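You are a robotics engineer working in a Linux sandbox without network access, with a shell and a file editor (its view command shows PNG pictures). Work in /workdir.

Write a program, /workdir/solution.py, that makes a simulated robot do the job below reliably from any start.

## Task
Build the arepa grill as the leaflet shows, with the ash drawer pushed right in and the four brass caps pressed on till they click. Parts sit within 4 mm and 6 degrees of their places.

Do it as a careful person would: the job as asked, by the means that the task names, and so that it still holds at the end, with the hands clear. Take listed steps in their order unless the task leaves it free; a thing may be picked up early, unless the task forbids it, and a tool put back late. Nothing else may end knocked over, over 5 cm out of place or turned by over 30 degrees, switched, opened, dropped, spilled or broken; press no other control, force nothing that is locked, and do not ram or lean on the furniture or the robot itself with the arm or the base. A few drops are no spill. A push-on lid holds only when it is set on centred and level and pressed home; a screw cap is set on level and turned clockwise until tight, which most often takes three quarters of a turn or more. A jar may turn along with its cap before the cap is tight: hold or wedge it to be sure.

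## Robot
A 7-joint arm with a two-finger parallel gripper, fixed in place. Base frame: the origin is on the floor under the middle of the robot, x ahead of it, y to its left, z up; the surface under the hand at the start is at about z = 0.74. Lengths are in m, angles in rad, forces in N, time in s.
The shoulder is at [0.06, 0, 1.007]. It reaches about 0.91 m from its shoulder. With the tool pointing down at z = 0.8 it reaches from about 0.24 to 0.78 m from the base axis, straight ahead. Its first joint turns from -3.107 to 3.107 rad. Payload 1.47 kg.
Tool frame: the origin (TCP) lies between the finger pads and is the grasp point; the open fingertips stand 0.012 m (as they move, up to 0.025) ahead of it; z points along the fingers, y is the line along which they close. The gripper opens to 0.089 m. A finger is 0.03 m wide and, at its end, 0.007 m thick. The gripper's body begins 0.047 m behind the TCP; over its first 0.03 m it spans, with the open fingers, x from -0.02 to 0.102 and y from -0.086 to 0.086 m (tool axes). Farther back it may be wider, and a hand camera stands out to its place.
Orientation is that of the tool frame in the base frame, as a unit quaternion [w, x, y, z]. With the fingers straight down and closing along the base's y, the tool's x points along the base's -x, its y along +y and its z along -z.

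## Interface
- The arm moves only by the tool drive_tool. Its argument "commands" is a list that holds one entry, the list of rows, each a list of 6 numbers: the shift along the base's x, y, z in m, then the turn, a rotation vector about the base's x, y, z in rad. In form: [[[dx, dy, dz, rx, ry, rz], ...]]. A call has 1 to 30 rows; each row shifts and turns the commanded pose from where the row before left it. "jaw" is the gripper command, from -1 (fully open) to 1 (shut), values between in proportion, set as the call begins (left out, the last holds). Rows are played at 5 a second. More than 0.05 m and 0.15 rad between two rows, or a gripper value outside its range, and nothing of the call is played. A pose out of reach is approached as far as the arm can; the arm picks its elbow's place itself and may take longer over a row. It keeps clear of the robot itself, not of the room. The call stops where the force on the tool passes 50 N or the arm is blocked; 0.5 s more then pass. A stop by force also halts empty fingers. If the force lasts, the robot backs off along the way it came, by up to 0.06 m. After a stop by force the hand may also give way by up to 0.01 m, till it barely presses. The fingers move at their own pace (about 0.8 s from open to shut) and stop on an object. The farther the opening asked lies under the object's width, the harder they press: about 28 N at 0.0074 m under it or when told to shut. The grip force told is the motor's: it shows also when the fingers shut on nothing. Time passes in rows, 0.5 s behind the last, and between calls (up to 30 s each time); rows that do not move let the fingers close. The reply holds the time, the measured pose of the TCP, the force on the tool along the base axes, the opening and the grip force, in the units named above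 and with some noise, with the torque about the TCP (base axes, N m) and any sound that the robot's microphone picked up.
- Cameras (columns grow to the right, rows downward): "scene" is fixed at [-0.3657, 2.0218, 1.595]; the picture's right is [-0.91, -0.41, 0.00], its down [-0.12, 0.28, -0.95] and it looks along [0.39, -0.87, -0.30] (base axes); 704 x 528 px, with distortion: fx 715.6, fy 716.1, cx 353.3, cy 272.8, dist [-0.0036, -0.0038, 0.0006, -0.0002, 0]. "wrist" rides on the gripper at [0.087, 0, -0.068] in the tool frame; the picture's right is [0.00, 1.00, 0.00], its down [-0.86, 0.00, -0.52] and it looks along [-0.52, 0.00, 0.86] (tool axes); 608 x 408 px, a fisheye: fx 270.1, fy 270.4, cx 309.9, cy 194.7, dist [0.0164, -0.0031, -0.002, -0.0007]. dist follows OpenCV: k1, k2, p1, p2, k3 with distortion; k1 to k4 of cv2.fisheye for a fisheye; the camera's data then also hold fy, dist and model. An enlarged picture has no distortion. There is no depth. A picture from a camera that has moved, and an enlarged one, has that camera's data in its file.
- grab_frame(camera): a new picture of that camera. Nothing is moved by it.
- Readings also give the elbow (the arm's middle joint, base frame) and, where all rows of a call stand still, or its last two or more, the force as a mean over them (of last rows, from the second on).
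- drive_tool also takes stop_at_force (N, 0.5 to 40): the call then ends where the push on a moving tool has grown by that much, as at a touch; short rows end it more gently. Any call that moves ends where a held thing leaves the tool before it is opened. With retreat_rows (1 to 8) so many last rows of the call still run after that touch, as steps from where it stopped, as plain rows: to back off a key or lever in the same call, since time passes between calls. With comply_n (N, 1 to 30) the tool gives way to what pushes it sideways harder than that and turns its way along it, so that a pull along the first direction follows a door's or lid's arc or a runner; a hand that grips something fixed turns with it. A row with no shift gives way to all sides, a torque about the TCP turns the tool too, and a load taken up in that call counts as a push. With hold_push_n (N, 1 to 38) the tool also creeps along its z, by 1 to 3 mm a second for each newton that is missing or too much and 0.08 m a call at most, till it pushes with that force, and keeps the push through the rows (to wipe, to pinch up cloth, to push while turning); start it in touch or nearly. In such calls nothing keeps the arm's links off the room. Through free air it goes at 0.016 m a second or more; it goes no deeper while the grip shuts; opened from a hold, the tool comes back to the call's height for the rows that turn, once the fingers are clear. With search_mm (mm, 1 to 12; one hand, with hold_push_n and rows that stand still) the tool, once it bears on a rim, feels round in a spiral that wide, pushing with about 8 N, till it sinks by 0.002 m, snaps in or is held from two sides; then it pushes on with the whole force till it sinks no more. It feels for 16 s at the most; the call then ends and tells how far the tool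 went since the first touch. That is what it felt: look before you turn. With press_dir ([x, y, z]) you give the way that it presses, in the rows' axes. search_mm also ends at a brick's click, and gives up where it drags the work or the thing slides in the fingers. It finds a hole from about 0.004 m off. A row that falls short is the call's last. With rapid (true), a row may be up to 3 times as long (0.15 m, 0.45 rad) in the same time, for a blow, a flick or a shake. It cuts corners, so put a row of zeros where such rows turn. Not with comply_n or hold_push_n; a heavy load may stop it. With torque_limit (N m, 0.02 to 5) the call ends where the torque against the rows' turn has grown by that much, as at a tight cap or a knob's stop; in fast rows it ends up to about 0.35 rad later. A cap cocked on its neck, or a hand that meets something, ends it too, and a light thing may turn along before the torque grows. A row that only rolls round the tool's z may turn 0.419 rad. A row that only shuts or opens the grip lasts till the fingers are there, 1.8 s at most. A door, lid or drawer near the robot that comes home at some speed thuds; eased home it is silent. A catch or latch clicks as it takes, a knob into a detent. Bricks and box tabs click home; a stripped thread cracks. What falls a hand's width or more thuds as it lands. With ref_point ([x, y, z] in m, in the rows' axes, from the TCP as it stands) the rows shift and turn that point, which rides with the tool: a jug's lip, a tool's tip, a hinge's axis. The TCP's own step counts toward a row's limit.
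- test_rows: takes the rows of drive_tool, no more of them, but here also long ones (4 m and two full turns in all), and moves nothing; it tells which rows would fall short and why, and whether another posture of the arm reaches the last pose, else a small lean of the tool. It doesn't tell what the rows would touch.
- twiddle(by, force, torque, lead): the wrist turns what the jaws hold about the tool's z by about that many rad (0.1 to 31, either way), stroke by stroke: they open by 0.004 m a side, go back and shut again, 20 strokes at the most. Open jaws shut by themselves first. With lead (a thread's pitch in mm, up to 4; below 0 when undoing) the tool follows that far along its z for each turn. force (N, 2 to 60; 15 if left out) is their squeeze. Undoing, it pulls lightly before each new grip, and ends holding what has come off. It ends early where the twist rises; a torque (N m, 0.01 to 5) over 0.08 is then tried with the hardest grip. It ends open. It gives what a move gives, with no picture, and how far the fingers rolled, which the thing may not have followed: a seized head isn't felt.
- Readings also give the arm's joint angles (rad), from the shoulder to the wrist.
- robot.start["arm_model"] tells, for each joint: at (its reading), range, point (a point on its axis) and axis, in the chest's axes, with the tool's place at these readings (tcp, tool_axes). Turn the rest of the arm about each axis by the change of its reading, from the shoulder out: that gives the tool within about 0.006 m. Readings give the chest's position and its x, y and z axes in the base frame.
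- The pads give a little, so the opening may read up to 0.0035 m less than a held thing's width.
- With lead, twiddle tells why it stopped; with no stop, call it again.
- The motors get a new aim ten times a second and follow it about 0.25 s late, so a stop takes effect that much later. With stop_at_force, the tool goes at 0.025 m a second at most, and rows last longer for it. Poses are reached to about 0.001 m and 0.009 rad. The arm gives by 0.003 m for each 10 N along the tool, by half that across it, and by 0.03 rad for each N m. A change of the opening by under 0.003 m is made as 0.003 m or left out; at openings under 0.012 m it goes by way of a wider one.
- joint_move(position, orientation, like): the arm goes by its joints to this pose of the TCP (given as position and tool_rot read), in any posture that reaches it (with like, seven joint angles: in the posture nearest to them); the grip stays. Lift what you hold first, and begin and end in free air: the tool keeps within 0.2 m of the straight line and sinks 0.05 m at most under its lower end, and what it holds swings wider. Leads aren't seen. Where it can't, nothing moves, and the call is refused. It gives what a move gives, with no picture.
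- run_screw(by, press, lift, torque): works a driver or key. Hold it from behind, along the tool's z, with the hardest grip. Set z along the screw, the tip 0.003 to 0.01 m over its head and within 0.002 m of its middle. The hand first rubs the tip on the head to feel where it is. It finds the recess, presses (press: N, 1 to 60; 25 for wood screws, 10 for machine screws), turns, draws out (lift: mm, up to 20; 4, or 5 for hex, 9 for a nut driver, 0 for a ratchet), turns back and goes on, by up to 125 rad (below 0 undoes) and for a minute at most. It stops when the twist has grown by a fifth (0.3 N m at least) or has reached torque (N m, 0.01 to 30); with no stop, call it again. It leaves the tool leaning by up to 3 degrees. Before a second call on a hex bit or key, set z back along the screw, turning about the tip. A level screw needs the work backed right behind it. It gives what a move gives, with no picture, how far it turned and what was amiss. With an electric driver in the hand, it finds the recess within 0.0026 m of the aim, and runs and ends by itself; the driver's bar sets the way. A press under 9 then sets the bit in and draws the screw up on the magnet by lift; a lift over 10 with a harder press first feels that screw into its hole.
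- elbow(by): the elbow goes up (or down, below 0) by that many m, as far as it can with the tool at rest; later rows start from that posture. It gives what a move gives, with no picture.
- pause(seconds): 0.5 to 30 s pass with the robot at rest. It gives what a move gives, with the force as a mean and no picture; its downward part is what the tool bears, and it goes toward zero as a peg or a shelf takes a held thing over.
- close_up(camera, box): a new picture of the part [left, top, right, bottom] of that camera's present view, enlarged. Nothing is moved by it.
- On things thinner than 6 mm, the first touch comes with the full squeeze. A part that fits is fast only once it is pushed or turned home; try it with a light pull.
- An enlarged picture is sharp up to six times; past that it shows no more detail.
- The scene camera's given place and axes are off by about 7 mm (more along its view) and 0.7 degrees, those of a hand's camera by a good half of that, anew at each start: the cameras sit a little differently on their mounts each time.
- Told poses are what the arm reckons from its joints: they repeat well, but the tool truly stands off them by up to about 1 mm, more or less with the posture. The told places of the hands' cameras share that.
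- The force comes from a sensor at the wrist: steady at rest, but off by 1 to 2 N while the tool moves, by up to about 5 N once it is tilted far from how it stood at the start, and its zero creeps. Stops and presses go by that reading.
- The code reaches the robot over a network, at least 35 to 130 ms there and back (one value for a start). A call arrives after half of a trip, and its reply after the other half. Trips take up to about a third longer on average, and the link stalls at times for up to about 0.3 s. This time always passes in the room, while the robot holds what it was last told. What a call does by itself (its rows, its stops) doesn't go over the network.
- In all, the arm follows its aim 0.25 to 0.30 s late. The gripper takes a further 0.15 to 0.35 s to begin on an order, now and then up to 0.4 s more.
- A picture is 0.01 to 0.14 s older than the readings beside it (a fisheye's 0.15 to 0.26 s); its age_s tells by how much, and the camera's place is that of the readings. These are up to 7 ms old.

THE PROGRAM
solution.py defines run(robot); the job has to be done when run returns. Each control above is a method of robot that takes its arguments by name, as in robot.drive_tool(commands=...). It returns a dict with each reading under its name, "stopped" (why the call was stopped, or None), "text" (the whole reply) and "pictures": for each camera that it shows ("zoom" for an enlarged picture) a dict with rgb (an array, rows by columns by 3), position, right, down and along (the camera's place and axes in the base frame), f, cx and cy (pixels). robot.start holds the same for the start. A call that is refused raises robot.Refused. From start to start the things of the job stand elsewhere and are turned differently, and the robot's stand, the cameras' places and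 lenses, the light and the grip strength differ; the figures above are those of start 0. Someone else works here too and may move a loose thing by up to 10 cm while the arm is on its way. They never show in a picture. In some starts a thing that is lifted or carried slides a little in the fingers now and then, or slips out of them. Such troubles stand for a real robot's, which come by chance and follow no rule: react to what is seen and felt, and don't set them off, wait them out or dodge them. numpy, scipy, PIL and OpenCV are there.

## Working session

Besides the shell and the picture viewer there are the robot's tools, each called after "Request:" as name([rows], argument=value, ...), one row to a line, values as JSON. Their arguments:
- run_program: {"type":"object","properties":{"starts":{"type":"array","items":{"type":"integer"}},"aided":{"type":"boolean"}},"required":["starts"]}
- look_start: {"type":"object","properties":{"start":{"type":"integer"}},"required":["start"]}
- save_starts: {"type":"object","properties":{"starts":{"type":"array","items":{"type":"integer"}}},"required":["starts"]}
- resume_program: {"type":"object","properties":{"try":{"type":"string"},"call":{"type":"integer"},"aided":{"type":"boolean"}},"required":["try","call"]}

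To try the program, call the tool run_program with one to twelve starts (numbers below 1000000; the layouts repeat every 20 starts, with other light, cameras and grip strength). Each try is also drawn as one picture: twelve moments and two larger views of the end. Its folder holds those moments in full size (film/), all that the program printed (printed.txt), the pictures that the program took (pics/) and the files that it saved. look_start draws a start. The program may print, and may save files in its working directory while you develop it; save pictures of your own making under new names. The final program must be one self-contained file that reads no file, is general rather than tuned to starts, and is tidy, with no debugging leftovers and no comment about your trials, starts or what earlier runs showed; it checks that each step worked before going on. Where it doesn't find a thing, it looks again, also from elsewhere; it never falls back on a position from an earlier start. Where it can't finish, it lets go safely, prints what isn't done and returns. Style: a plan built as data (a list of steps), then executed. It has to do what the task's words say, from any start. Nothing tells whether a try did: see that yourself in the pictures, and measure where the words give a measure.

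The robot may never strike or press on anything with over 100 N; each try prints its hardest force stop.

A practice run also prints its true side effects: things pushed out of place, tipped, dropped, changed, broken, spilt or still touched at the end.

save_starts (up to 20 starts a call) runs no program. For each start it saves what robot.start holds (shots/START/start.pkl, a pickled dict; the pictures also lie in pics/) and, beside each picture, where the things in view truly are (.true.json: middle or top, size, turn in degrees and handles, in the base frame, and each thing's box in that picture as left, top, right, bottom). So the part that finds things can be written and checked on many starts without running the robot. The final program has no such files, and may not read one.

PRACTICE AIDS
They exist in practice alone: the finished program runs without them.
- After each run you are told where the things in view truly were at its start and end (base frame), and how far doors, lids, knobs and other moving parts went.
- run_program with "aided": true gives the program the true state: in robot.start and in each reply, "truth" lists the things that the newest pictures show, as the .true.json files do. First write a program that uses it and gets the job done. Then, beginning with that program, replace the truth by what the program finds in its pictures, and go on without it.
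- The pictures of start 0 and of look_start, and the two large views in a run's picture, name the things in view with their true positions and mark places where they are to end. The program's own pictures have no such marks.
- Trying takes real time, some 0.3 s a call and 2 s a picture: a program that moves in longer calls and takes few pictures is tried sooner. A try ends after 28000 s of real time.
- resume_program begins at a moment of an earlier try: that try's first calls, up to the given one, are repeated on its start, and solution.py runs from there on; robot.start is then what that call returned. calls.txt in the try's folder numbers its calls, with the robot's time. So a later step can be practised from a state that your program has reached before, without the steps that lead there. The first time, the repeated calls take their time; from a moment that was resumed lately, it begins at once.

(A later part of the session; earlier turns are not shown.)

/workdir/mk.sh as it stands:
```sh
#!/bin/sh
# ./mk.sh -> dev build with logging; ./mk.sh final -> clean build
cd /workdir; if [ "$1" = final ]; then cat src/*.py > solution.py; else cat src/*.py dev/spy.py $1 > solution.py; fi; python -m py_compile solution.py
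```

```bash
cd /workdir && sed -n 276,476p src/50_job.py
```

```text
        for view in views:
            view.pose = view.told @ self.arm.mount_error
        bench = Bench(views, scene.height)
        found = [add(name) for name in ("rack", "grate", "drawer", "holder")]
        caps = bench.caps(scene.solids())[:4]
        if len(caps) < 4:
            raise Trouble("not all the caps were found")
        scene.things += [Thing("cap", pose) for pose in caps]
        top, clutter = bench.top_and_clutter(scene.solids())
        scene.to_edge, scene.to_clutter = distance_from(~top), distance_from(clutter)
        for thing in *found, self.base:
            self.locate(thing, LOOKALIKES.get(thing.name, [0]))

    # ------------------------------------------------------------------------ taking and leaving

    def reach_in(self, tool):
        """Brings the open fingers from just behind a pose to it."""
        self.arm.settle(tool @ BACK_OFF)
        if not self.arm.feel(tool, 8):
            self.arm.move(tool @ BACK_OFF, pace=0.4)
            raise Trouble("the fingers met something")

    def pinch(self, grip):
        self.arm.grip(0)
        if not 0.4 * grip.width < self.arm.opening or abs(self.arm.opening - grip.width) > 4 * MM:
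            self.open_and_leave(grip)
            raise Trouble("the fingers did not close on the part")

    def open_and_leave(self, grip):
        self.arm.grip(min(max(grip.opening, self.arm.opening + 4 * MM), FULL_OPENING))
        self.arm.move(pulled_in(self.arm.aim @ BACK_OFF), pace=0.4)

    @property
    def held(self):
        return self.part if self.part and self.part.carrier is self.arm else None

    @property
    def lost_hold(self):
        return self.held is not None and self.arm.opening < 0.4 * self.held_by.width

    @property
    def by_faces(self):
        """Whether a panel is held by its faces, between which it can slide and swing."""
        return self.held.name in PANELS and self.held_by.width < 4 * MM

    def take(self, part, grip):
        """Picks a part up. A grip that fails is less likely to be chosen again."""
        arm, carrier = self.arm, part.carrier
        self.part, self.held_by, self.taken_from, self.taken_off = part, grip, part.pose, carrier
        part.failed_grips[id(grip)] += 2
        self.travel(self.standpoint(part, part.pose @ grip.entry @ BACK_OFF), grip.opening)
        if not self.sight_part(part):
            self.astray = True
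            raise Trouble(f"the {part.name} was not where it had been")
        self.taken_from, self.astray = part.pose, carrier is None
        self.reach_in(part.pose @ grip.entry)
        if grip.entry is not grip.pose:
            arm.feel(arm.aim @ shift(z=2 * MM), 4, stride=1 * MM)
        self.pinch(grip)
        part.carrier, part.local, part.least_support = arm, inv(grip.entry), SEEN
        arm.sounds, self.astray = "", False
        dangles = part.name == "side panel" and grip.width > 4 * MM and tilt_of(part.pose) > 10 * DEG
        if not arm.feel(shift(z=0.12 if dangles else KINDS[part.name].lift) @ arm.aim, 30) and not self.lost_hold:
            arm.feel(self.holding(self.taken_from), 10)
            self.let_go(carrier)
            raise Trouble(f"the {part.name} did not come free")
        part.failed_grips[id(grip)] -= 2
        self.check_grip()
        if dangles:
            self.sight_swing()

    def sight_swing(self):
        """Sees how far a side panel has swung down on the tooth by which it is held."""
        part = self.held
        view = self.arm.look_at(apply(part.pose, [0, 0, NOTCH_FLOOR * MM]) + box(0.1, 0.1, (-0.1, 0)))
        starts = [part.pose @ swung(angle * DEG) for angle in range(-120, 121, 10)]
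        fits = [fit(part.shape, start, [view], HINGED, pivot=shift(z=NOTCH_FLOOR * MM))
                for start in starts if start[2, 2] > part.pose[2, 2] - 0.01]
        part.pose = max(fits, key=lambda found: found.support).pose
        self.check_hold(view)

    def present_grip(self):
        return [self.held_by._replace(pose=inv(self.held.local), entry=inv(self.held.local))]

    def let_go(self, carrier=None):
        self.held.hand_over(carrier)
        self.open_and_leave(self.held_by)

    def check_grip(self):
        if self.lost_hold:
            raise Trouble("the part slipped out")

    def holding(self, pose):
        """The tool's pose that gives the held part this pose."""
        return pose @ inv(self.held.local)

    def check_hold(self, view):
        """Sees how the part sits in the fingers. A tall one may have slid a good way down, and swung."""
        part, last = self.held, self.held.pose
        plumb = inv(last) @ hand(self.arm.pose[:3, 3], heading(self.arm.pose))
        support = self.sight(part, view, IN_HAND, pivot=plumb)
        if support < PLAINLY_SEEN and part.name in TALL_PARTS:
            starts = [last @ plumb @ shift(z=sag * MM) @ turn(y=swing * DEG) @ inv(plumb)
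                      for sag, swing in itertools.product((0, 10, 20, 30), (0, 10, -10, 20, -20, 32, -32))]
            fits = [fit(part.shape, start, [view], SLID, self.scene.solids(without=[part]), plumb) for start in starts]
            best = max(fits, key=lambda found: found.support * min(found.samples / 50, 1))
            if best.support > max(support + 0.14, PLAINLY_SEEN) and best.samples > 40:
                part.pose, support = best.pose, best.support
        if not support:
            raise Trouble(f"the {part.name} is not seen in the fingers")

    def put_down(self, pose, carrier=None):
        """Lowers the held part into its packing, or else to a pose or till it bears on something, and lets go."""
        self.travel(self.holding(shift(z=40 * MM) @ pose))
        if carrier:
            self.check_hold(self.close_up(self.held))
            self.arm.settle(self.holding(shift(z=25 * MM) @ pose))
        self.arm.feel(self.holding(shift(z=-4 * MM) @ pose), 4)
        self.check_grip()
        if carrier and self.held.pose[2, 3] > pose[2, 3] + 8 * MM:
            raise Trouble(f"the {self.held.name} did not go into the {carrier.name}")
        self.let_go(carrier)

    def square_up(self):
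        """Stands a panel that is held by its faces on the bench, lets it settle between the fingers, sees
        where it ends, and grips it anew."""
        arm, scene, part, grip = self.arm, self.scene, self.held, self.held_by
        others, kept_free = scene.solids(without=[part]), working_area([self.base.pose])[1] | (scene.to_edge < 85 * MM)
        end = np.sign(grip.pose[0, 0]) * part.shape.corners[:, 0].max()
        near_end = face_grips([end / MM - np.sign(end) * 75], [25])[int(end < 0)].pose
        for spot in free_spots(scene, part, np.eye(4), kept_free):
            tools = self.holding(spot), spot @ grip.pose, spot @ near_end
            if all(handy(tool) and usable(scene, grip.opening, tool, others, 0.1) for tool in tools):
                arm.move(self.raised(arm.aim, 0.27), pace=0.5)
                self.travel(pulled_in(shift(z=0.2) @ tools[0]))
                arm.move(shift(z=75 * MM) @ tools[0], pace=0.5)
                arm.feel(shift(z=-12 * MM) @ tools[0], 4)
                arm.grip(9 * MM)
                arm.feel(tools[1], 4)
                for _ in range(2):
                    arm.feel(spot @ near_end, 4)
                    spot = spot @ shift(x=overhang(arm.look(), spot, end))
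                arm.feel(spot @ grip.pose, 4)
                arm.grip(0)
                part.pose = spot
                self.check_grip()
                return arm.move(shift(z=30 * MM) @ arm.aim, pace=0.3)

    def shift_part(self, part, move):
        """Moves a part to a spot on the bench, and sees how it has come to lie."""
        turned_over, self.seat = part.name in PANELS or part.pose[2, :3] @ move.release[2, :3] < np.cos(30 * DEG), None
        self.take(part, move.grip)
        self.put_down(move.release, self.scene.named("rack")[0] if racked(part, move.spot) else None)
        part.pose = move.spot
        if turned_over or not self.inspect(part):
            self.astray = True
            self.recover()

    def shove(self, part):
        """Moves a part that cannot be gripped to where there is more room, and sees how it has come to lie."""
        arm, (start, way) = self.arm, next(shoves(self.scene, part), (None, None))
        self.scene.caution = max(self.scene.caution - 1 / 3, 0)
        if start is None:
            raise Trouble(f"there is no grip for the {part.name}")
        self.part, self.taken_from, self.seat, self.astray = part, part.pose, None, True
        self.travel(start @ BACK_OFF, 0.0)
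        self.reach_in(start)
        if lies_flat(part):
            arm.feel(shift(z=-14 * MM) @ start, 4, stride=1.5 * MM)
            rows = [STILL] * 3 + [np.r_[way, 0, 0, 0] / 20] * 20
            arm.drive(rows, hold_push_n=18, press_dir=[0, 0, -1])
            arm.aim = arm.pose
        else:
            arm.feel(shift(*way) @ arm.aim, 15 if part.name in PANELS else 8)
        part.pose = shift(*arm.pose[:2, 3] - start[:2, 3]) @ part.pose
        arm.move(shift(*-3 * MM * unit(way)) @ arm.aim @ BACK_OFF, pace=0.4)
        self.recover()
        moved = np.linalg.norm(part.middle() - apply(self.taken_from, part.shape.middle))
        part.failed_shoves = [] if moved > 8 * MM else [*part.failed_shoves, way]

    def resting_place(self, part):
        """Where to let go of a held part: where it lay, or, if it does not stand by itself there, in a free spot."""
        if not self.taken_off and part.name not in PANELS:
            return self.taken_from
        spots = free_spots(self.scene, part, RESTS[part.name][-1], working_area([self.base.pose])[1])
        moves = moves_to(self.scene, part, part.pose, spots, self.present_grip())
        return next((move.release for move in moves), self.taken_from)

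    def recover(self):
        """Puts down a part that is of no use as it is held, and looks for one that has gone astray."""
        part, grip = self.part, self.held_by
        if self.lost_hold:
            part.hand_over(None)
            self.astray = True
            self.arm.grip(grip.opening)
        elif self.held:
            part.failed_grips[id(grip)] += 2
            patience = 6 if self.by_faces else 4 if part.name in PANELS else 2
            if self.seat is None or part.failed_grips[id(grip)] > patience:
                self.astray = True
                self.put_down(self.resting_place(part))
```

```bash
cd /workdir && ./mk.sh final && python dev/lint.py; awk 'length>120' solution.py | wc -l; wc solution.py; diff -r data/src_034 src; sed -n 1,40p solution.py; grep -n "open(\|pickle\|truth\|start 0\|trial" solution.py; cat dev/ends.py; cat dev/o.sh
```

```text
[]
0
  2466  15570 127185 solution.py
diff -r data/src_034/10_geom.py src/10_geom.py
9c9
< from collections import Counter, namedtuple
---
> from collections import Counter, defaultdict, namedtuple
diff -r data/src_034/40_arm.py src/40_arm.py
152c152
<             raise Trouble("the arm was stopped on its way")
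---
>             raise Trouble("the part slipped out" if "left the tool" in self.stopped else "the arm was stopped")
diff -r data/src_034/45_scene.py src/45_scene.py
352a353,358
> def varied(spots):
>     """The spots in such an order that their yaws take turns."""
>     turns = defaultdict(itertools.count)
>     return sorted(spots, key=lambda spot: next(turns[tuple(spot[0, :3].round(2))]))
> 
> 
359c365
<     staging, elsewhere = (moves_to(scene, part, part.pose, some[::5]) for some in spots), None
---
>     staging, elsewhere = (moves_to(scene, part, part.pose, varied(some[::5])) for some in spots), None
diff -r data/src_034/50_job.py src/50_job.py
366c366
<             raise Trouble(f"the {self.held.name} slipped out of the fingers")
---
>             raise Trouble("the part slipped out")
"""Builds the arepa grill.

The hand camera surveys the bench, and solid models of the kit's parts are fitted to the edges in
its pictures. The steps of the leaflet are listed in PLAN; each is carried out, checked by sight or
by feel, and tried again where the check fails. Poses are 4 x 4 matrices, lengths are in metres,
except in the parts' models, which are written in millimetres.
"""
import itertools
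from collections import Counter, defaultdict, namedtuple
from contextlib import suppress
from functools import lru_cache

import cv2
import numpy as np
from scipy import ndimage, optimize, sparse
from scipy.sparse import csgraph
from scipy.spatial import ConvexHull, cKDTree
from scipy.spatial.transform import Rotation

MM = 0.001
DEG = np.pi / 180


# ---------------------------------------------------------------------------------------- poses

def shift(x=0.0, y=0.0, z=0.0):
    pose = np.eye(4)
    pose[:3, 3] = x, y, z
    return pose


def turn(x=0.0, y=0.0, z=0.0):
    pose = np.eye(4)
    pose[:3, :3] = cv2.Rodrigues(np.array([x, y, z], float))[0]
    return pose


def twist(six):
    return shift(*six[:3]) @ turn(*six[3:6])

# dev/ends.py RUN [zoom] -> pics/m.png: end view of every start of a run
import sys,glob,os
from PIL import Image, ImageDraw
ds=sorted(glob.glob(f'/workdir/runs/{sys.argv[1]}_*'))
W,H=400,300
o=Image.new('RGB',(W*4,H*((len(ds)+3)//4)))
for k,d in enumerate(ds):
    if len(sys.argv)>2:
        fs=sorted(glob.glob(d+'/pics/*zoom.png'),key=lambda f:int(os.path.basename(f).split('_')[0])); i=Image.open(fs[-1]).convert('RGB')
    else:
        i=Image.open(sorted(glob.glob(d+'/film/*.png'))[-1]).convert('RGB'); w,h=i.size; i=i.crop((w*.2,h*.2,w*.7,h*.7))
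    i=i.resize((W,H),Image.LANCZOS).point(lambda v:int(255*(v/255)**0.7))
    ImageDraw.Draw(i).text((3,3),d.split('start')[-1],fill=(255,255,0)); o.paste(i,((k%4)*W,(k//4)*H))
o.save('/workdir/pics/m.png')
#!/bin/sh
# dev/o.sh RUN -> troubles per start
for d in /workdir/runs/$1_*; do echo "${d##*start}: $(grep -h "^[a-zA-Z]\|HARNESS" $d/printed.txt | sed 's/^Not done: \([^,]*\).*/NOT DONE \1/; s/ of [0-9]//; s/  HARNESS drop \([a-z]*\).*/H-\1/' | grep -v "harness drop" | uniq -c | sed 's/^ *1 //; s/^ *\([0-9]*\) /\1x /' | tr '\n' ';' | cut -c1-420) unfolds $(grep -c '^  unfold' $d/printed.txt)"; done
```

Request:
run_program(starts=[300,301,302,303,304,305,306,307,308,309,310,311])

```text
start 300: the program ran to its end; ended at 1307 s after 605 calls; force stops 0; side effects: none; picture: runs/035_start300/film.png
truly, at the start (base frame, m): grill base middle [0.522, 0.043, 0.757], turned -161.0 degrees; grooved corner post middle [0.435, 0.39, 0.813], turned -90.0 degrees; grooved corner post middle [0.435, 0.336, 0.813], turned -90.0 degrees; grooved corner post middle [0.435, 0.282, 0.813], turned -90.0 degrees; grooved corner post middle [0.435, 0.228, 0.813], turned -90.0 degrees; notched side panel middle [0.689, 0.315, 0.797], turned -90.0 degrees; ledged end panel middle [0.584, 0.315, 0.797], turned -90.0 degrees; notched side panel middle [0.639, 0.315, 0.797], turned -90.0 degrees; ledged end panel middle [0.531, 0.315, 0.797], turned -90.0 degrees; ash drawer middle [0.724, -0.5, 0.749], turned 17.0 degrees; charcoal grate middle [0.643, -0.213, 0.762], turned 1.0 degrees; grill bar middle [0.399, -0.368, 0.765], turned 0.0 degrees; grill bar middle [0.427, -0.368, 0.765], turned 0.0 degrees; grill bar middle [0.453, -0.368, 0.765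], turned 0.0 degrees; grill bar middle [0.481, -0.368, 0.765], turned 0.0 degrees; grill bar middle [0.509, -0.368, 0.765], turned 0.0 degrees
truly, at the end (base frame, m): grill base middle [0.492, -0.007, 0.757], turned -127.0 degrees; grooved corner post middle [0.373, -0.048, 0.815], turned 143.0 degrees; grooved corner post middle [0.501, 0.119, 0.815], turned -37.0 degrees; grooved corner post middle [0.485, -0.133, 0.816], turned -127.0 degrees; grooved corner post middle [0.612, 0.034, 0.816], turned 53.0 degrees; notched side panel middle [0.437, 0.036, 0.821], turned -127.0 degrees; ledged end panel middle [0.43, -0.091, 0.821], turned -37.0 degrees; notched side panel middle [0.549, -0.049, 0.821], turned -127.0 degrees; ledged end panel middle [0.557, 0.077, 0.821], turned 143.0 degrees; ash drawer middle [0.48, 0.003, 0.761], turned -127.0 degrees; charcoal grate middle [0.494, -0.007, 0.828], turned 53.0 degrees; grill bar middle [0.54, 0.052, 0.863], turned 53.0 degrees; grill bar middle [0.522, 0.028, 0.863], turned 53.0 degrees; grill bar middle [0.504, 0.005, 0.863], turned 53.0 degrees; grill bar middle [0.485, -0.019, 0.863], turned 53.0 degrees; grill bar middle [0.467, -0.043, 0.863], turned 53.0 degrees
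post 1 of 4: the part slipped out
end panel 2 of 2: the part slipped out
end panel 2 of 2: the end panel is not seen in its place

start 301: the program ran to its end; ended at 977 s after 464 calls; force stops 0; side effects: none; picture: runs/035_start301/film.png
truly, at the start (base frame, m): grill base middle [0.617, -0.081, 0.757], turned 103.0 degrees; grooved corner post middle [0.485, 0.29, 0.813], turned -90.0 degrees; grooved corner post middle [0.485, 0.236, 0.813], turned -90.0 degrees; grooved corner post middle [0.485, 0.182, 0.813], turned -90.0 degrees; grooved corner post middle [0.485, 0.128, 0.813], turned -90.0 degrees; notched side panel middle [0.739, 0.215, 0.797], turned -90.0 degrees; ledged end panel middle [0.634, 0.215, 0.797], turned -90.0 degrees; notched side panel middle [0.689, 0.215, 0.797], turned -90.0 degrees; ledged end panel middle [0.581, 0.215, 0.797], turned -90.0 degrees; ash drawer middle [0.747, -0.527, 0.749], turned 50.0 degrees; charcoal grate middle [0.691, -0.304, 0.762], turned 0.0 degrees; grill bar middle [0.449, -0.468, 0.765], turned 0.0 degrees; grill bar middle [0.477, -0.468, 0.765], turned 0.0 degrees; grill bar middle [0.503, -0.468, 0.765], turned 0.0 degrees; grill bar middle [0.531, -0.468, 0.765], turned 0.0 degrees; grill bar middle [0.559, -0.468, 0.765], turned 0.0 degrees
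truly, at the end (base frame, m): grill base middle [0.573, -0.072, 0.757], turned -70.0 degrees; grooved corner post middle [0.544, -0.195, 0.815], turned -70.0 degrees; grooved corner post middle [0.472, 0.002, 0.815], turned -70.0 degrees; grooved corner post middle [0.676, -0.147, 0.816], turned -70.0 degrees; grooved corner post middle [0.604, 0.05, 0.816], turned -70.0 degrees; notched side panel middle [0.507, -0.096, 0.821], turned 110.0 degrees; ledged end panel middle [0.61, -0.171, 0.821], turned -160.0 degrees; notched side panel middle [0.64, -0.048, 0.821], turned 110.0 degrees; ledged end panel middle [0.538, 0.027, 0.821], turned -160.0 degrees; ash drawer middle [0.558, -0.078, 0.761], turned -70.0 degrees; charcoal grate middle [0.575, -0.073, 0.828], turned 110.0 degrees; grill bar middle [0.549, -0.002, 0.863], turned 110.0 degrees; grill bar middle [0.559, -0.03, 0.863], turned 110.0 degrees; grill bar middle [0.57, -0.058, 0.863], turned 110.0 degrees; grill bar middle [0.579, -0.086, 0.863], turned 110.0 degrees; grill bar middle [0.589, -0.114, 0.863], turned 110.0 degrees

start 302: the program ran to its end; ended at 1066 s after 517 calls; force stops 0; side effects: none; picture: runs/035_start302/film.png
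truly, at the start (base frame, m): grill base middle [0.606, -0.088, 0.757], turned 91.0 degrees; grooved corner post middle [0.385, 0.29, 0.813], turned -90.0 degrees; grooved corner post middle [0.385, 0.236, 0.813], turned -90.0 degrees; grooved corner post middle [0.385, 0.182, 0.813], turned -90.0 degrees; grooved corner post middle [0.385, 0.128, 0.813], turned -90.0 degrees; notched side panel middle [0.639, 0.215, 0.797], turned -90.0 degrees; ledged end panel middle [0.534, 0.215, 0.797], turned -90.0 degrees; notched side panel middle [0.589, 0.215, 0.797], turned -90.0 degrees; ledged end panel middle [0.481, 0.215, 0.797], turned -90.0 degrees; ash drawer middle [0.67, -0.539, 0.749], turned -152.0 degrees; charcoal grate middle [0.584, -0.309, 0.762], turned 1.0 degrees; grill bar middle [0.349, -0.468, 0.765], turned 0.0 degrees; grill bar middle [0.377, -0.468, 0.765], turned 0.0 degrees; grill bar middle [0.403, -0.468, 0.765], turned 0.0 degrees; grill bar middle [0.431, -0.468, 0.765], turned 0.0 degrees; grill bar middle [0.459, -0.468, 0.765], turned 0.0 degrees
truly, at the end (base frame, m): grill base middle [0.563, -0.079, 0.757], turned -73.0 degrees; grooved corner post middle [0.527, -0.2, 0.815], turned -73.0 degrees; grooved corner post middle [0.465, 0.001, 0.815], turned -73.0 degrees; grooved corner post middle [0.661, -0.158, 0.816], turned -73.0 degrees; grooved corner post middle [0.599, 0.043, 0.816], turned -73.0 degrees; notched side panel middle [0.496, -0.099, 0.821], turned 107.0 degrees; ledged end panel middle [0.595, -0.179, 0.821], turned -163.0 degrees; notched side panel middle [0.63, -0.058, 0.821], turned 107.0 degrees; ledged end panel middle [0.532, 0.022, 0.821], turned -163.0 degrees; ash drawer middle [0.547, -0.083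, 0.761], turned -73.0 degrees; charcoal grate middle [0.564, -0.078, 0.828], turned 107.0 degrees; grill bar middle [0.54, -0.007, 0.863], turned 107.0 degrees; grill bar middle [0.55, -0.035, 0.863], turned 107.0 degrees; grill bar middle [0.559, -0.064, 0.863], turned 107.0 degrees; grill bar middle [0.569, -0.092, 0.863], turned 107.0 degrees; grill bar middle [0.577, -0.121, 0.863], turned 107.0 degrees
base: the fingers did not close on the part

start 303: the program ran to its end; ended at 1101 s after 566 calls; force stops 0; side effects: none; picture: runs/035_start303/film.png
truly, at the start (base frame, m): grill base middle [0.566, -0.021, 0.757], turned -153.0 degrees; grooved corner post middle [0.435, 0.34, 0.813], turned -90.0 degrees; grooved corner post middle [0.435, 0.286, 0.813], turned -90.0 degrees; grooved corner post middle [0.435, 0.232, 0.813], turned -90.0 degrees; grooved corner post middle [0.435, 0.178, 0.813], turned -90.0 degrees; notched side panel middle [0.689, 0.265, 0.797], turned -90.0 degrees; ledged end panel middle [0.584, 0.265, 0.797], turned -90.0 degrees; notched side panel middle [0.639, 0.265, 0.797], turned -90.0 degrees; ledged end panel middle [0.531, 0.265, 0.797], turned -90.0 degrees; ash drawer middle [0.804, -0.43, 0.749], turned -100.0 degrees; charcoal grate middle [0.637, -0.248, 0.762], turned -8.0 degrees; grill bar middle [0.399, -0.418, 0.765], turned 0.0 degrees; grill bar middle [0.427, -0.418, 0.765], turned 0.0 degrees; grill bar middle [0.453, -0.418, 0.765], turned 0.0 degrees; grill bar middle [0.481, -0.418, 0.765], turned 0.0 degrees; grill bar middle [0.509, -0.418, 0.765], turned 0.0 degrees
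truly, at the end (base frame, m): grill base middle [0.556, -0.031, 0.757], turned -66.0 degrees; grooved corner post middle [0.534, -0.155, 0.816], turned -67.0 degrees; grooved corner post middle [0.45, 0.038, 0.815], turned -66.0 degrees; grooved corner post middle [0.662, -0.099, 0.815], turned -67.0 degrees; grooved corner post middle [0.578, 0.094, 0.815], turned -66.0 degrees; notched side panel middle [0.492, -0.058, 0.821], turned 113.0 degrees; ledged end panel middle [0.599, -0.127, 0.821], turned -156.0 degrees; notched side panel middle [0.62, -0.002, 0.821], turned 114.0 degrees; ledged end panel middle [0.515, 0.067, 0.821], turned -156.0 degrees; ash drawer middle [0.541, -0.037, 0.761], turned -66.0 degrees; charcoal grate middle [0.557, -0.03, 0.828], turned 114.0 degrees; grill bar middle [0.526, 0.038, 0.863], turned 114.0 degrees; grill bar middle [0.54, 0.011, 0.863], turned 114.0 degrees; grill bar middle [0.551, -0.016, 0.863], turned 114.0 degrees; grill bar middle [0.564, -0.043, 0.863], turned 114.0 degrees; grill bar middle [0.574, -0.071, 0.863], turned 114.0 degrees

start 304: the program ran to its end; ended at 1011 s after 501 calls; force stops 0; side effects: none; picture: runs/035_start304/film.png
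truly, at the start (base frame, m): grill base middle [0.575, -0.02, 0.757], turned -86.0 degrees; grooved corner post middle [0.385, 0.34, 0.813], turned -90.0 degrees; grooved corner post middle [0.385, 0.286, 0.813], turned -90.0 degrees; grooved corner post middle [0.385, 0.232, 0.813], turned -90.0 degrees; grooved corner post middle [0.385, 0.178, 0.813], turned -90.0 degrees; notched side panel middle [0.639, 0.265, 0.797], turned -90.0 degrees; ledged end panel middle [0.534, 0.265, 0.797], turned -90.0 degrees; notched side panel middle [0.589, 0.265, 0.797], turned -90.0 degrees; ledged end panel middle [0.481, 0.265, 0.797], turned -90.0 degrees; ash drawer middle [0.679, -0.445, 0.749], turned -123.0 degrees; charcoal grate middle [0.58, -0.254, 0.762], turned 4.0 degrees; grill bar middle [0.349, -0.418, 0.765], turned 0.0 degrees; grill bar middle [0.377, -0.418, 0.765], turned 0.0 degrees; grill bar middle [0.403, -0.418, 0.765], turned 0.0 degrees; grill bar middle [0.431, -0.418, 0.765], turned 0.0 degrees; grill bar middle [0.459, -0.418, 0.765], turned 0.0 degrees
truly, at the end (base frame, m): grill base middle [0.568, -0.033, 0.757], turned -70.0 degrees; grooved corner post middle [0.538, -0.155, 0.815], turned -160.0 degrees; grooved corner post middle [0.467, 0.043, 0.815], turned -71.0 degrees; grooved corner post middle [0.671, -0.108, 0.816], turned -160.0 degrees; grooved corner post middle [0.6, 0.09, 0.816], turned -70.0 degrees; notched side panel middle [0.502, -0.056, 0.821], turned 109.0 degrees; ledged end panel middle [0.605, -0.131, 0.821], turned -160.0 degrees; notched side panel middle [0.635, -0.009, 0.821], turned 110.0 degrees; ledged end panel middle [0.534, 0.067, 0.821], turned -160.0 degrees; ash drawer middle [0.553, -0.038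, 0.761], turned -70.0 degrees; charcoal grate middle [0.57, -0.033, 0.828], turned 110.0 degrees; grill bar middle [0.545, 0.039, 0.863], turned 109.0 degrees; grill bar middle [0.555, 0.01, 0.863], turned 110.0 degrees; grill bar middle [0.564, -0.018, 0.863], turned 110.0 degrees; grill bar middle [0.574, -0.046, 0.863], turned 110.0 degrees; grill bar middle [0.585, -0.075, 0.863], turned 110.0 degrees

start 305: the program ran to its end; ended at 1106 s after 576 calls; force stops 0; side effects: none; picture: runs/035_start305/film.png
truly, at the start (base frame, m): grill base middle [0.517, -0.074, 0.757], turned 179.0 degrees; grooved corner post middle [0.385, 0.29, 0.813], turned -90.0 degrees; grooved corner post middle [0.385, 0.236, 0.813], turned -90.0 degrees; grooved corner post middle [0.385, 0.182, 0.813], turned -90.0 degrees; grooved corner post middle [0.385, 0.128, 0.813], turned -90.0 degrees; notched side panel middle [0.639, 0.215, 0.797], turned -90.0 degrees; ledged end panel middle [0.534, 0.215, 0.797], turned -90.0 degrees; notched side panel middle [0.589, 0.215, 0.797], turned -90.0 degrees; ledged end panel middle [0.481, 0.215, 0.797], turned -90.0 degrees; ash drawer middle [0.745, -0.493, 0.749], turned 128.0 degrees; charcoal grate middle [0.59, -0.277, 0.762], turned -18.0 degrees; grill bar middle [0.349, -0.468, 0.765], turned 0.0 degrees; grill bar middle [0.377, -0.468, 0.765], turned 0.0 degrees; grill bar middle [0.403, -0.468, 0.765], turned 0.0 degrees; grill bar middle [0.431, -0.468, 0.765], turned 0.0 degrees; grill bar middle [0.459, -0.468, 0.765], turned 0.0 degrees
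truly, at the end (base frame, m): grill base middle [0.561, -0.091, 0.757], turned -77.0 degrees; grooved corner post middle [0.516, -0.209, 0.815], turned -77.0 degrees; grooved corner post middle [0.47, -0.004, 0.815], turned -77.0 degrees; grooved corner post middle [0.653, -0.178, 0.816], turned -77.0 degrees; grooved corner post middle [0.607, 0.027, 0.816], turned -77.0 degrees; notched side panel middle [0.493, -0.106, 0.821], turned 103.0 degrees; ledged end panel middle [0.585, -0.193, 0.821], turned -167.0 degrees; notched side panel middle [0.63, -0.075, 0.821], turned 103.0 degrees; ledged end panel middle [0.539, 0.012, 0.821], turned -167.0 degrees; ash drawer middle [0.546, -0.095, 0.761], turned -77.0 degrees; charcoal grate middle [0.563, -0.091, 0.828], turned 103.0 degrees; grill bar middle [0.546, -0.018, 0.863], turned 103.0 degrees; grill bar middle [0.552, -0.047, 0.863], turned 103.0 degrees; grill bar middle [0.56, -0.076, 0.863], turned 103.0 degrees; grill bar middle [0.566, -0.105, 0.863], turned 103.0 degrees; grill bar middle [0.573, -0.135, 0.863], turned 103.0 degrees
base: the base did not follow

start 306: the program ran to its end; ended at 1170 s after 590 calls; force stops 0; side effects: none; picture: runs/035_start306/film.png
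truly, at the start (base frame, m): grill base middle [0.387, 0.029, 0.757], turned -88.0 degrees; grooved corner post middle [0.385, 0.39, 0.813], turned -90.0 degrees; grooved corner post middle [0.385, 0.336, 0.813], turned -90.0 degrees; grooved corner post middle [0.385, 0.282, 0.813], turned -90.0 degrees; grooved corner post middle [0.385, 0.228, 0.813], turned -90.0 degrees; notched side panel middle [0.639, 0.315, 0.797], turned -90.0 degrees; ledged end panel middle [0.534, 0.315, 0.797], turned -90.0 degrees; notched side panel middle [0.589, 0.315, 0.797], turned -90.0 degrees; ledged end panel middle [0.481, 0.315, 0.797], turned -90.0 degrees; ash drawer middle [0.633, -0.408, 0.749], turned -5.0 degrees; charcoal grate middle [0.623, -0.084, 0.762], turned -84.0 degrees; grill bar middle [0.349, -0.368, 0.765], turned 0.0 degrees; grill bar middle [0.377, -0.368, 0.765], turned 0.0 degrees; grill bar middle [0.403, -0.368, 0.765], turned 0.0 degrees; grill bar middle [0.431, -0.368, 0.765], turned 0.0 degrees; grill bar middle [0.459, -0.368, 0.765], turned 0.0 degrees
truly, at the end (base frame, m): grill base middle [0.453, 0.011, 0.757], turned -50.0 degrees; grooved corner post middle [0.467, -0.115, 0.815], turned 130.0 degrees; grooved corner post middle [0.332, 0.046, 0.815], turned -140.0 degrees; grooved corner post middle [0.574, -0.025, 0.816], turned -50.0 degrees; grooved corner post middle [0.439, 0.136, 0.816], turned -50.0 degrees; notched side panel middle [0.4, -0.035, 0.821], turned 130.0 degrees; ledged end panel middle [0.521, -0.069, 0.821], turned -139.0 degrees; notched side panel middle [0.507, 0.056, 0.821], turned 130.0 degrees; ledged end panel middle [0.385, 0.092, 0.821], turned -140.0 degrees; ash drawer middle [0.441, 0.0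, 0.761], turned -50.0 degrees; charcoal grate middle [0.454, 0.011, 0.828], turned -50.0 degrees; grill bar middle [0.405, 0.069, 0.863], turned 130.0 degrees; grill bar middle [0.425, 0.046, 0.863], turned 130.0 degrees; grill bar middle [0.444, 0.023, 0.863], turned 131.0 degrees; grill bar middle [0.464, 0.0, 0.863], turned 130.0 degrees; grill bar middle [0.483, -0.024, 0.863], turned 130.0 degrees
bar 1 of 6: the part slipped out

start 307: the program ran to its end; ended at 1094 s after 535 calls; force stops 0; side effects: none; picture: runs/035_start307/film.png
truly, at the start (base frame, m): grill base middle [0.612, -0.113, 0.757], turned -137.0 degrees; grooved corner post middle [0.435, 0.24, 0.813], turned -90.0 degrees; grooved corner post middle [0.435, 0.186, 0.813], turned -90.0 degrees; grooved corner post middle [0.435, 0.132, 0.813], turned -90.0 degrees; grooved corner post middle [0.435, 0.078, 0.813], turned -90.0 degrees; notched side panel middle [0.689, 0.165, 0.797], turned -90.0 degrees; ledged end panel middle [0.584, 0.165, 0.797], turned -90.0 degrees; notched side panel middle [0.639, 0.165, 0.797], turned -90.0 degrees; ledged end panel middle [0.531, 0.165, 0.797], turned -90.0 degrees; ash drawer middle [0.68, -0.571, 0.749], turned -91.0 degrees; charcoal grate middle [0.599, -0.343, 0.762], turned 1.0 degrees; grill bar middle [0.399, -0.518, 0.765], turned 0.0 degrees; grill bar middle [0.427, -0.518, 0.765], turned 0.0 degrees; grill bar middle [0.453, -0.518, 0.765], turned 0.0 degrees; grill bar middle [0.481, -0.518, 0.765], turned 0.0 degrees; grill bar middle [0.509, -0.518, 0.765], turned 0.0 degrees
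truly, at the end (base frame, m): grill base middle [0.568, -0.128, 0.757], turned -80.0 degrees; grooved corner post middle [0.516, -0.243, 0.816], turned -80.0 degrees; grooved corner post middle [0.481, -0.036, 0.815], turned -80.0 degrees; grooved corner post middle [0.655, -0.22, 0.816], turned -80.0 degrees; grooved corner post middle [0.619, -0.013, 0.816], turned -80.0 degrees; notched side panel middle [0.498, -0.14, 0.821], turned 99.0 degrees; ledged end panel middle [0.585, -0.231, 0.821], turned -171.0 degrees; notched side panel middle [0.637, -0.116, 0.821], turned 100.0 degrees; ledged end panel middle [0.551, -0.024, 0.821], turned -171.0 degrees; ash drawer middle [0.552, -0.13, 0.761], turned -80.0 degrees; charcoal grate middle [0.568, -0.127, 0.828], turned 99.0 degrees; grill bar middle [0.556, -0.054, 0.863], turned 99.0 degrees; grill bar middle [0.562, -0.083, 0.863], turned 100.0 degrees; grill bar middle [0.566, -0.113, 0.863], turned 100.0 degrees; grill bar middle [0.571, -0.142, 0.863], turned 100.0 degrees; grill bar middle [0.576, -0.172, 0.863], turned 100.0 degrees

start 308: the program ran to its end; ended at 1075 s after 546 calls; force stops 0; side effects: none; picture: runs/035_start308/film.png
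truly, at the start (base frame, m): grill base middle [0.49, -0.055, 0.757], turned -175.0 degrees; grooved corner post middle [0.385, 0.24, 0.813], turned -90.0 degrees; grooved corner post middle [0.385, 0.186, 0.813], turned -90.0 degrees; grooved corner post middle [0.385, 0.132, 0.813], turned -90.0 degrees; grooved corner post middle [0.385, 0.078, 0.813], turned -90.0 degrees; notched side panel middle [0.639, 0.165, 0.797], turned -90.0 degrees; ledged end panel middle [0.534, 0.165, 0.797], turned -90.0 degrees; notched side panel middle [0.589, 0.165, 0.797], turned -90.0 degrees; ledged end panel middle [0.481, 0.165, 0.797], turned -90.0 degrees; ash drawer middle [0.693, -0.515, 0.749], turned -57.0 degrees; charcoal grate middle [0.575, -0.264, 0.762], turned 18.0 degrees; grill bar middle [0.349, -0.518, 0.765], turned 0.0 degrees; grill bar middle [0.377, -0.518, 0.765], turned 0.0 degrees; grill bar middle [0.403, -0.518, 0.765], turned 0.0 degrees; grill bar middle [0.431, -0.518, 0.765], turned 0.0 degrees; grill bar middle [0.459, -0.518, 0.765], turned 0.0 degrees
truly, at the end (base frame, m): grill base middle [0.561, -0.132, 0.757], turned -83.0 degrees; grooved corner post middle [0.504, -0.245, 0.816], turned -83.0 degrees; grooved corner post middle [0.478, -0.037, 0.816], turned -83.0 degrees; grooved corner post middle [0.644, -0.227, 0.815], turned -83.0 degrees; grooved corner post middle [0.617, -0.019, 0.816], turned -83.0 degrees; notched side panel middle [0.491, -0.142, 0.821], turned 97.0 degrees; ledged end panel middle [0.575, -0.236, 0.821], turned -172.0 degrees; notched side panel middle [0.631, -0.124, 0.821], turned 97.0 degrees; ledged end panel middle [0.548, -0.028, 0.821], turned -173.0 degrees; ash drawer middle [0.545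, -0.135, 0.761], turned -83.0 degrees; charcoal grate middle [0.563, -0.132, 0.828], turned 97.0 degrees; grill bar middle [0.552, -0.059, 0.863], turned 97.0 degrees; grill bar middle [0.555, -0.088, 0.863], turned 97.0 degrees; grill bar middle [0.559, -0.118, 0.863], turned 98.0 degrees; grill bar middle [0.563, -0.148, 0.863], turned 97.0 degrees; grill bar middle [0.567, -0.177, 0.863], turned 97.0 degrees

start 309: the program ran to its end; ended at 909 s after 452 calls; force stops 0; side effects: none; picture: runs/035_start309/film.png
truly, at the start (base frame, m): grill base middle [0.641, 0.012, 0.757], turned 14.0 degrees; grooved corner post middle [0.485, 0.39, 0.813], turned -90.0 degrees; grooved corner post middle [0.485, 0.336, 0.813], turned -90.0 degrees; grooved corner post middle [0.485, 0.282, 0.813], turned -90.0 degrees; grooved corner post middle [0.485, 0.228, 0.813], turned -90.0 degrees; notched side panel middle [0.739, 0.315, 0.797], turned -90.0 degrees; ledged end panel middle [0.634, 0.315, 0.797], turned -90.0 degrees; notched side panel middle [0.689, 0.315, 0.797], turned -90.0 degrees; ledged end panel middle [0.581, 0.315, 0.797], turned -90.0 degrees; ash drawer middle [0.803, -0.429, 0.749], turned 119.0 degrees; charcoal grate middle [0.672, -0.207, 0.762], turned 1.0 degrees; grill bar middle [0.449, -0.368, 0.765], turned 0.0 degrees; grill bar middle [0.477, -0.368, 0.765], turned 0.0 degrees; grill bar middle [0.503, -0.368, 0.765], turned 0.0 degrees; grill bar middle [0.531, -0.368, 0.765], turned 0.0 degrees; grill bar middle [0.559, -0.368, 0.765], turned 0.0 degrees
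truly, at the end (base frame, m): grill base middle [0.586, 0.02, 0.757], turned -108.0 degrees; grooved corner post middle [0.488, -0.058, 0.815], turned -108.0 degrees; grooved corner post middle [0.552, 0.142, 0.815], turned -108.0 degrees; grooved corner post middle [0.622, -0.102, 0.816], turned -108.0 degrees; grooved corner post middle [0.686, 0.098, 0.816], turned -108.0 degrees; notched side panel middle [0.52, 0.042, 0.821], turned -108.0 degrees; ledged end panel middle [0.555, -0.08, 0.821], turned 162.0 degrees; notched side panel middle [0.654, -0.001, 0.821], turned -108.0 degrees; ledged end panel middle [0.62, 0.12, 0.821], turned 162.0 degrees; ash drawer middle [0.571, 0.025, 0.761], turned -108.0 degrees; charcoal grate middle [0.588, 0.02, 0.828], turned 72.0 degrees; grill bar middle [0.611, 0.091, 0.863], turned 72.0 degrees; grill bar middle [0.602, 0.063, 0.863], turned 72.0 degrees; grill bar middle [0.592, 0.034, 0.863], turned 72.0 degrees; grill bar middle [0.583, 0.006, 0.863], turned 72.0 degrees; grill bar middle [0.574, -0.023, 0.863], turned 72.0 degrees
post 1 of 4: the post did not go down

start 310: the program ran to its end; ended at 1040 s after 515 calls; force stops 0; side effects: none; picture: runs/035_start310/film.png
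truly, at the start (base frame, m): grill base middle [0.552, 0.105, 0.757], turned -24.0 degrees; grooved corner post middle [0.435, 0.44, 0.813], turned -90.0 degrees; grooved corner post middle [0.435, 0.386, 0.813], turned -90.0 degrees; grooved corner post middle [0.435, 0.332, 0.813], turned -90.0 degrees; grooved corner post middle [0.435, 0.278, 0.813], turned -90.0 degrees; notched side panel middle [0.689, 0.365, 0.797], turned -90.0 degrees; ledged end panel middle [0.584, 0.365, 0.797], turned -90.0 degrees; notched side panel middle [0.639, 0.365, 0.797], turned -90.0 degrees; ledged end panel middle [0.531, 0.365, 0.797], turned -90.0 degrees; ash drawer middle [0.677, -0.339, 0.749], turned 106.0 degrees; charcoal grate middle [0.649, -0.138, 0.762], turned -18.0 degrees; grill bar middle [0.399, -0.318, 0.765], turned 0.0 degrees; grill bar middle [0.427, -0.318, 0.765], turned 0.0 degrees; grill bar middle [0.453, -0.318, 0.765], turned 0.0 degrees; grill bar middle [0.481, -0.318, 0.765], turned 0.0 degrees; grill bar middle [0.509, -0.318, 0.765], turned 0.0 degrees
truly, at the end (base frame, m): grill base middle [0.568, 0.066, 0.757], turned -108.0 degrees; grooved corner post middle [0.469, -0.013, 0.815], turned 162.0 degrees; grooved corner post middle [0.533, 0.187, 0.815], turned 162.0 degrees; grooved corner post middle [0.603, -0.056, 0.816], turned -108.0 degrees; grooved corner post middle [0.667, 0.144, 0.816], turned -108.0 degrees; notched side panel middle [0.501, 0.087, 0.821], turned -108.0 degrees; ledged end panel middle [0.537, -0.034, 0.821], turned 162.0 degrees; notched side panel middle [0.635, 0.044, 0.821], turned -108.0 degrees; ledged end panel middle [0.601, 0.166, 0.821], turned 162.0 degrees; ash drawer middle [0.552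, 0.071, 0.761], turned -108.0 degrees; charcoal grate middle [0.568, 0.066, 0.828], turned -108.0 degrees; grill bar middle [0.592, 0.136, 0.863], turned 72.0 degrees; grill bar middle [0.583, 0.107, 0.863], turned 72.0 degrees; grill bar middle [0.574, 0.08, 0.863], turned 72.0 degrees; grill bar middle [0.565, 0.051, 0.863], turned 72.0 degrees; grill bar middle [0.556, 0.022, 0.863], turned 72.0 degrees

start 311: the program ran to its end; ended at 1112 s after 549 calls; force stops 0; side effects: none; picture: runs/035_start311/film.png
truly, at the start (base frame, m): grill base middle [0.61, 0.035, 0.757], turned 55.0 degrees; grooved corner post middle [0.435, 0.39, 0.813], turned -90.0 degrees; grooved corner post middle [0.435, 0.336, 0.813], turned -90.0 degrees; grooved corner post middle [0.435, 0.282, 0.813], turned -90.0 degrees; grooved corner post middle [0.435, 0.228, 0.813], turned -90.0 degrees; notched side panel middle [0.689, 0.315, 0.797], turned -90.0 degrees; ledged end panel middle [0.584, 0.315, 0.797], turned -90.0 degrees; notched side panel middle [0.639, 0.315, 0.797], turned -90.0 degrees; ledged end panel middle [0.531, 0.315, 0.797], turned -90.0 degrees; ash drawer middle [0.79, -0.434, 0.749], turned 86.0 degrees; charcoal grate middle [0.622, -0.202, 0.762], turned -1.0 degrees; grill bar middle [0.399, -0.368, 0.765], turned 0.0 degrees; grill bar middle [0.427, -0.368, 0.765], turned 0.0 degrees; grill bar middle [0.453, -0.368, 0.765], turned 0.0 degrees; grill bar middle [0.481, -0.368, 0.765], turned 0.0 degrees; grill bar middle [0.509, -0.368, 0.765], turned 0.0 degrees
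truly, at the end (base frame, m): grill base middle [0.537, 0.015, 0.757], turned -43.0 degrees; grooved corner post middle [0.567, -0.108, 0.815], turned 137.0 degrees; grooved corner post middle [0.413, 0.035, 0.815], turned -43.0 degrees; grooved corner post middle [0.662, -0.005, 0.815], turned -133.0 degrees; grooved corner post middle [0.508, 0.138, 0.816], turned -43.0 degrees; notched side panel middle [0.49, -0.037, 0.821], turned 137.0 degrees; ledged end panel middle [0.615, -0.056, 0.821], turned -133.0 degrees; notched side panel middle [0.586, 0.066, 0.821], turned 137.0 degrees; ledged end panel middle [0.46, 0.087, 0.821], turned -133.0 degrees; ash drawer middle [0.527, 0.003, 0.761], turned -43.0 degrees; charcoal grate middle [0.538, 0.015, 0.828], turned 137.0 degrees; grill bar middle [0.483, 0.065, 0.863], turned 137.0 degrees; grill bar middle [0.505, 0.045, 0.863], turned 137.0 degrees; grill bar middle [0.528, 0.026, 0.863], turned 137.0 degrees; grill bar middle [0.55, 0.006, 0.863], turned 137.0 degrees; grill bar middle [0.571, -0.015, 0.863], turned 137.0 degrees
```

```bash
cd /workdir && cp solution.py data/final_035.py && for d in runs/035_*; do echo "== $d"; cat $d/printed.txt | head; done; ls runs/035_start300; ls runs/035_start300/pics | tail -3; python dev/ends.py 035 zoom
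```

```text
== runs/035_start300
post 1 of 4: the part slipped out
end panel 2 of 2: the part slipped out
end panel 2 of 2: the end panel is not seen in its place
== runs/035_start301
== runs/035_start302
base: the fingers did not close on the part
== runs/035_start303
== runs/035_start304
== runs/035_start305
base: the base did not follow
== runs/035_start306
bar 1 of 6: the part slipped out
== runs/035_start307
== runs/035_start308
== runs/035_start309
post 1 of 4: the post did not go down
== runs/035_start310
== runs/035_start311
calls.txt
film
film.png
pics
printed.txt
solution.py
654_zoom.png
662_zoom.json
662_zoom.png
```

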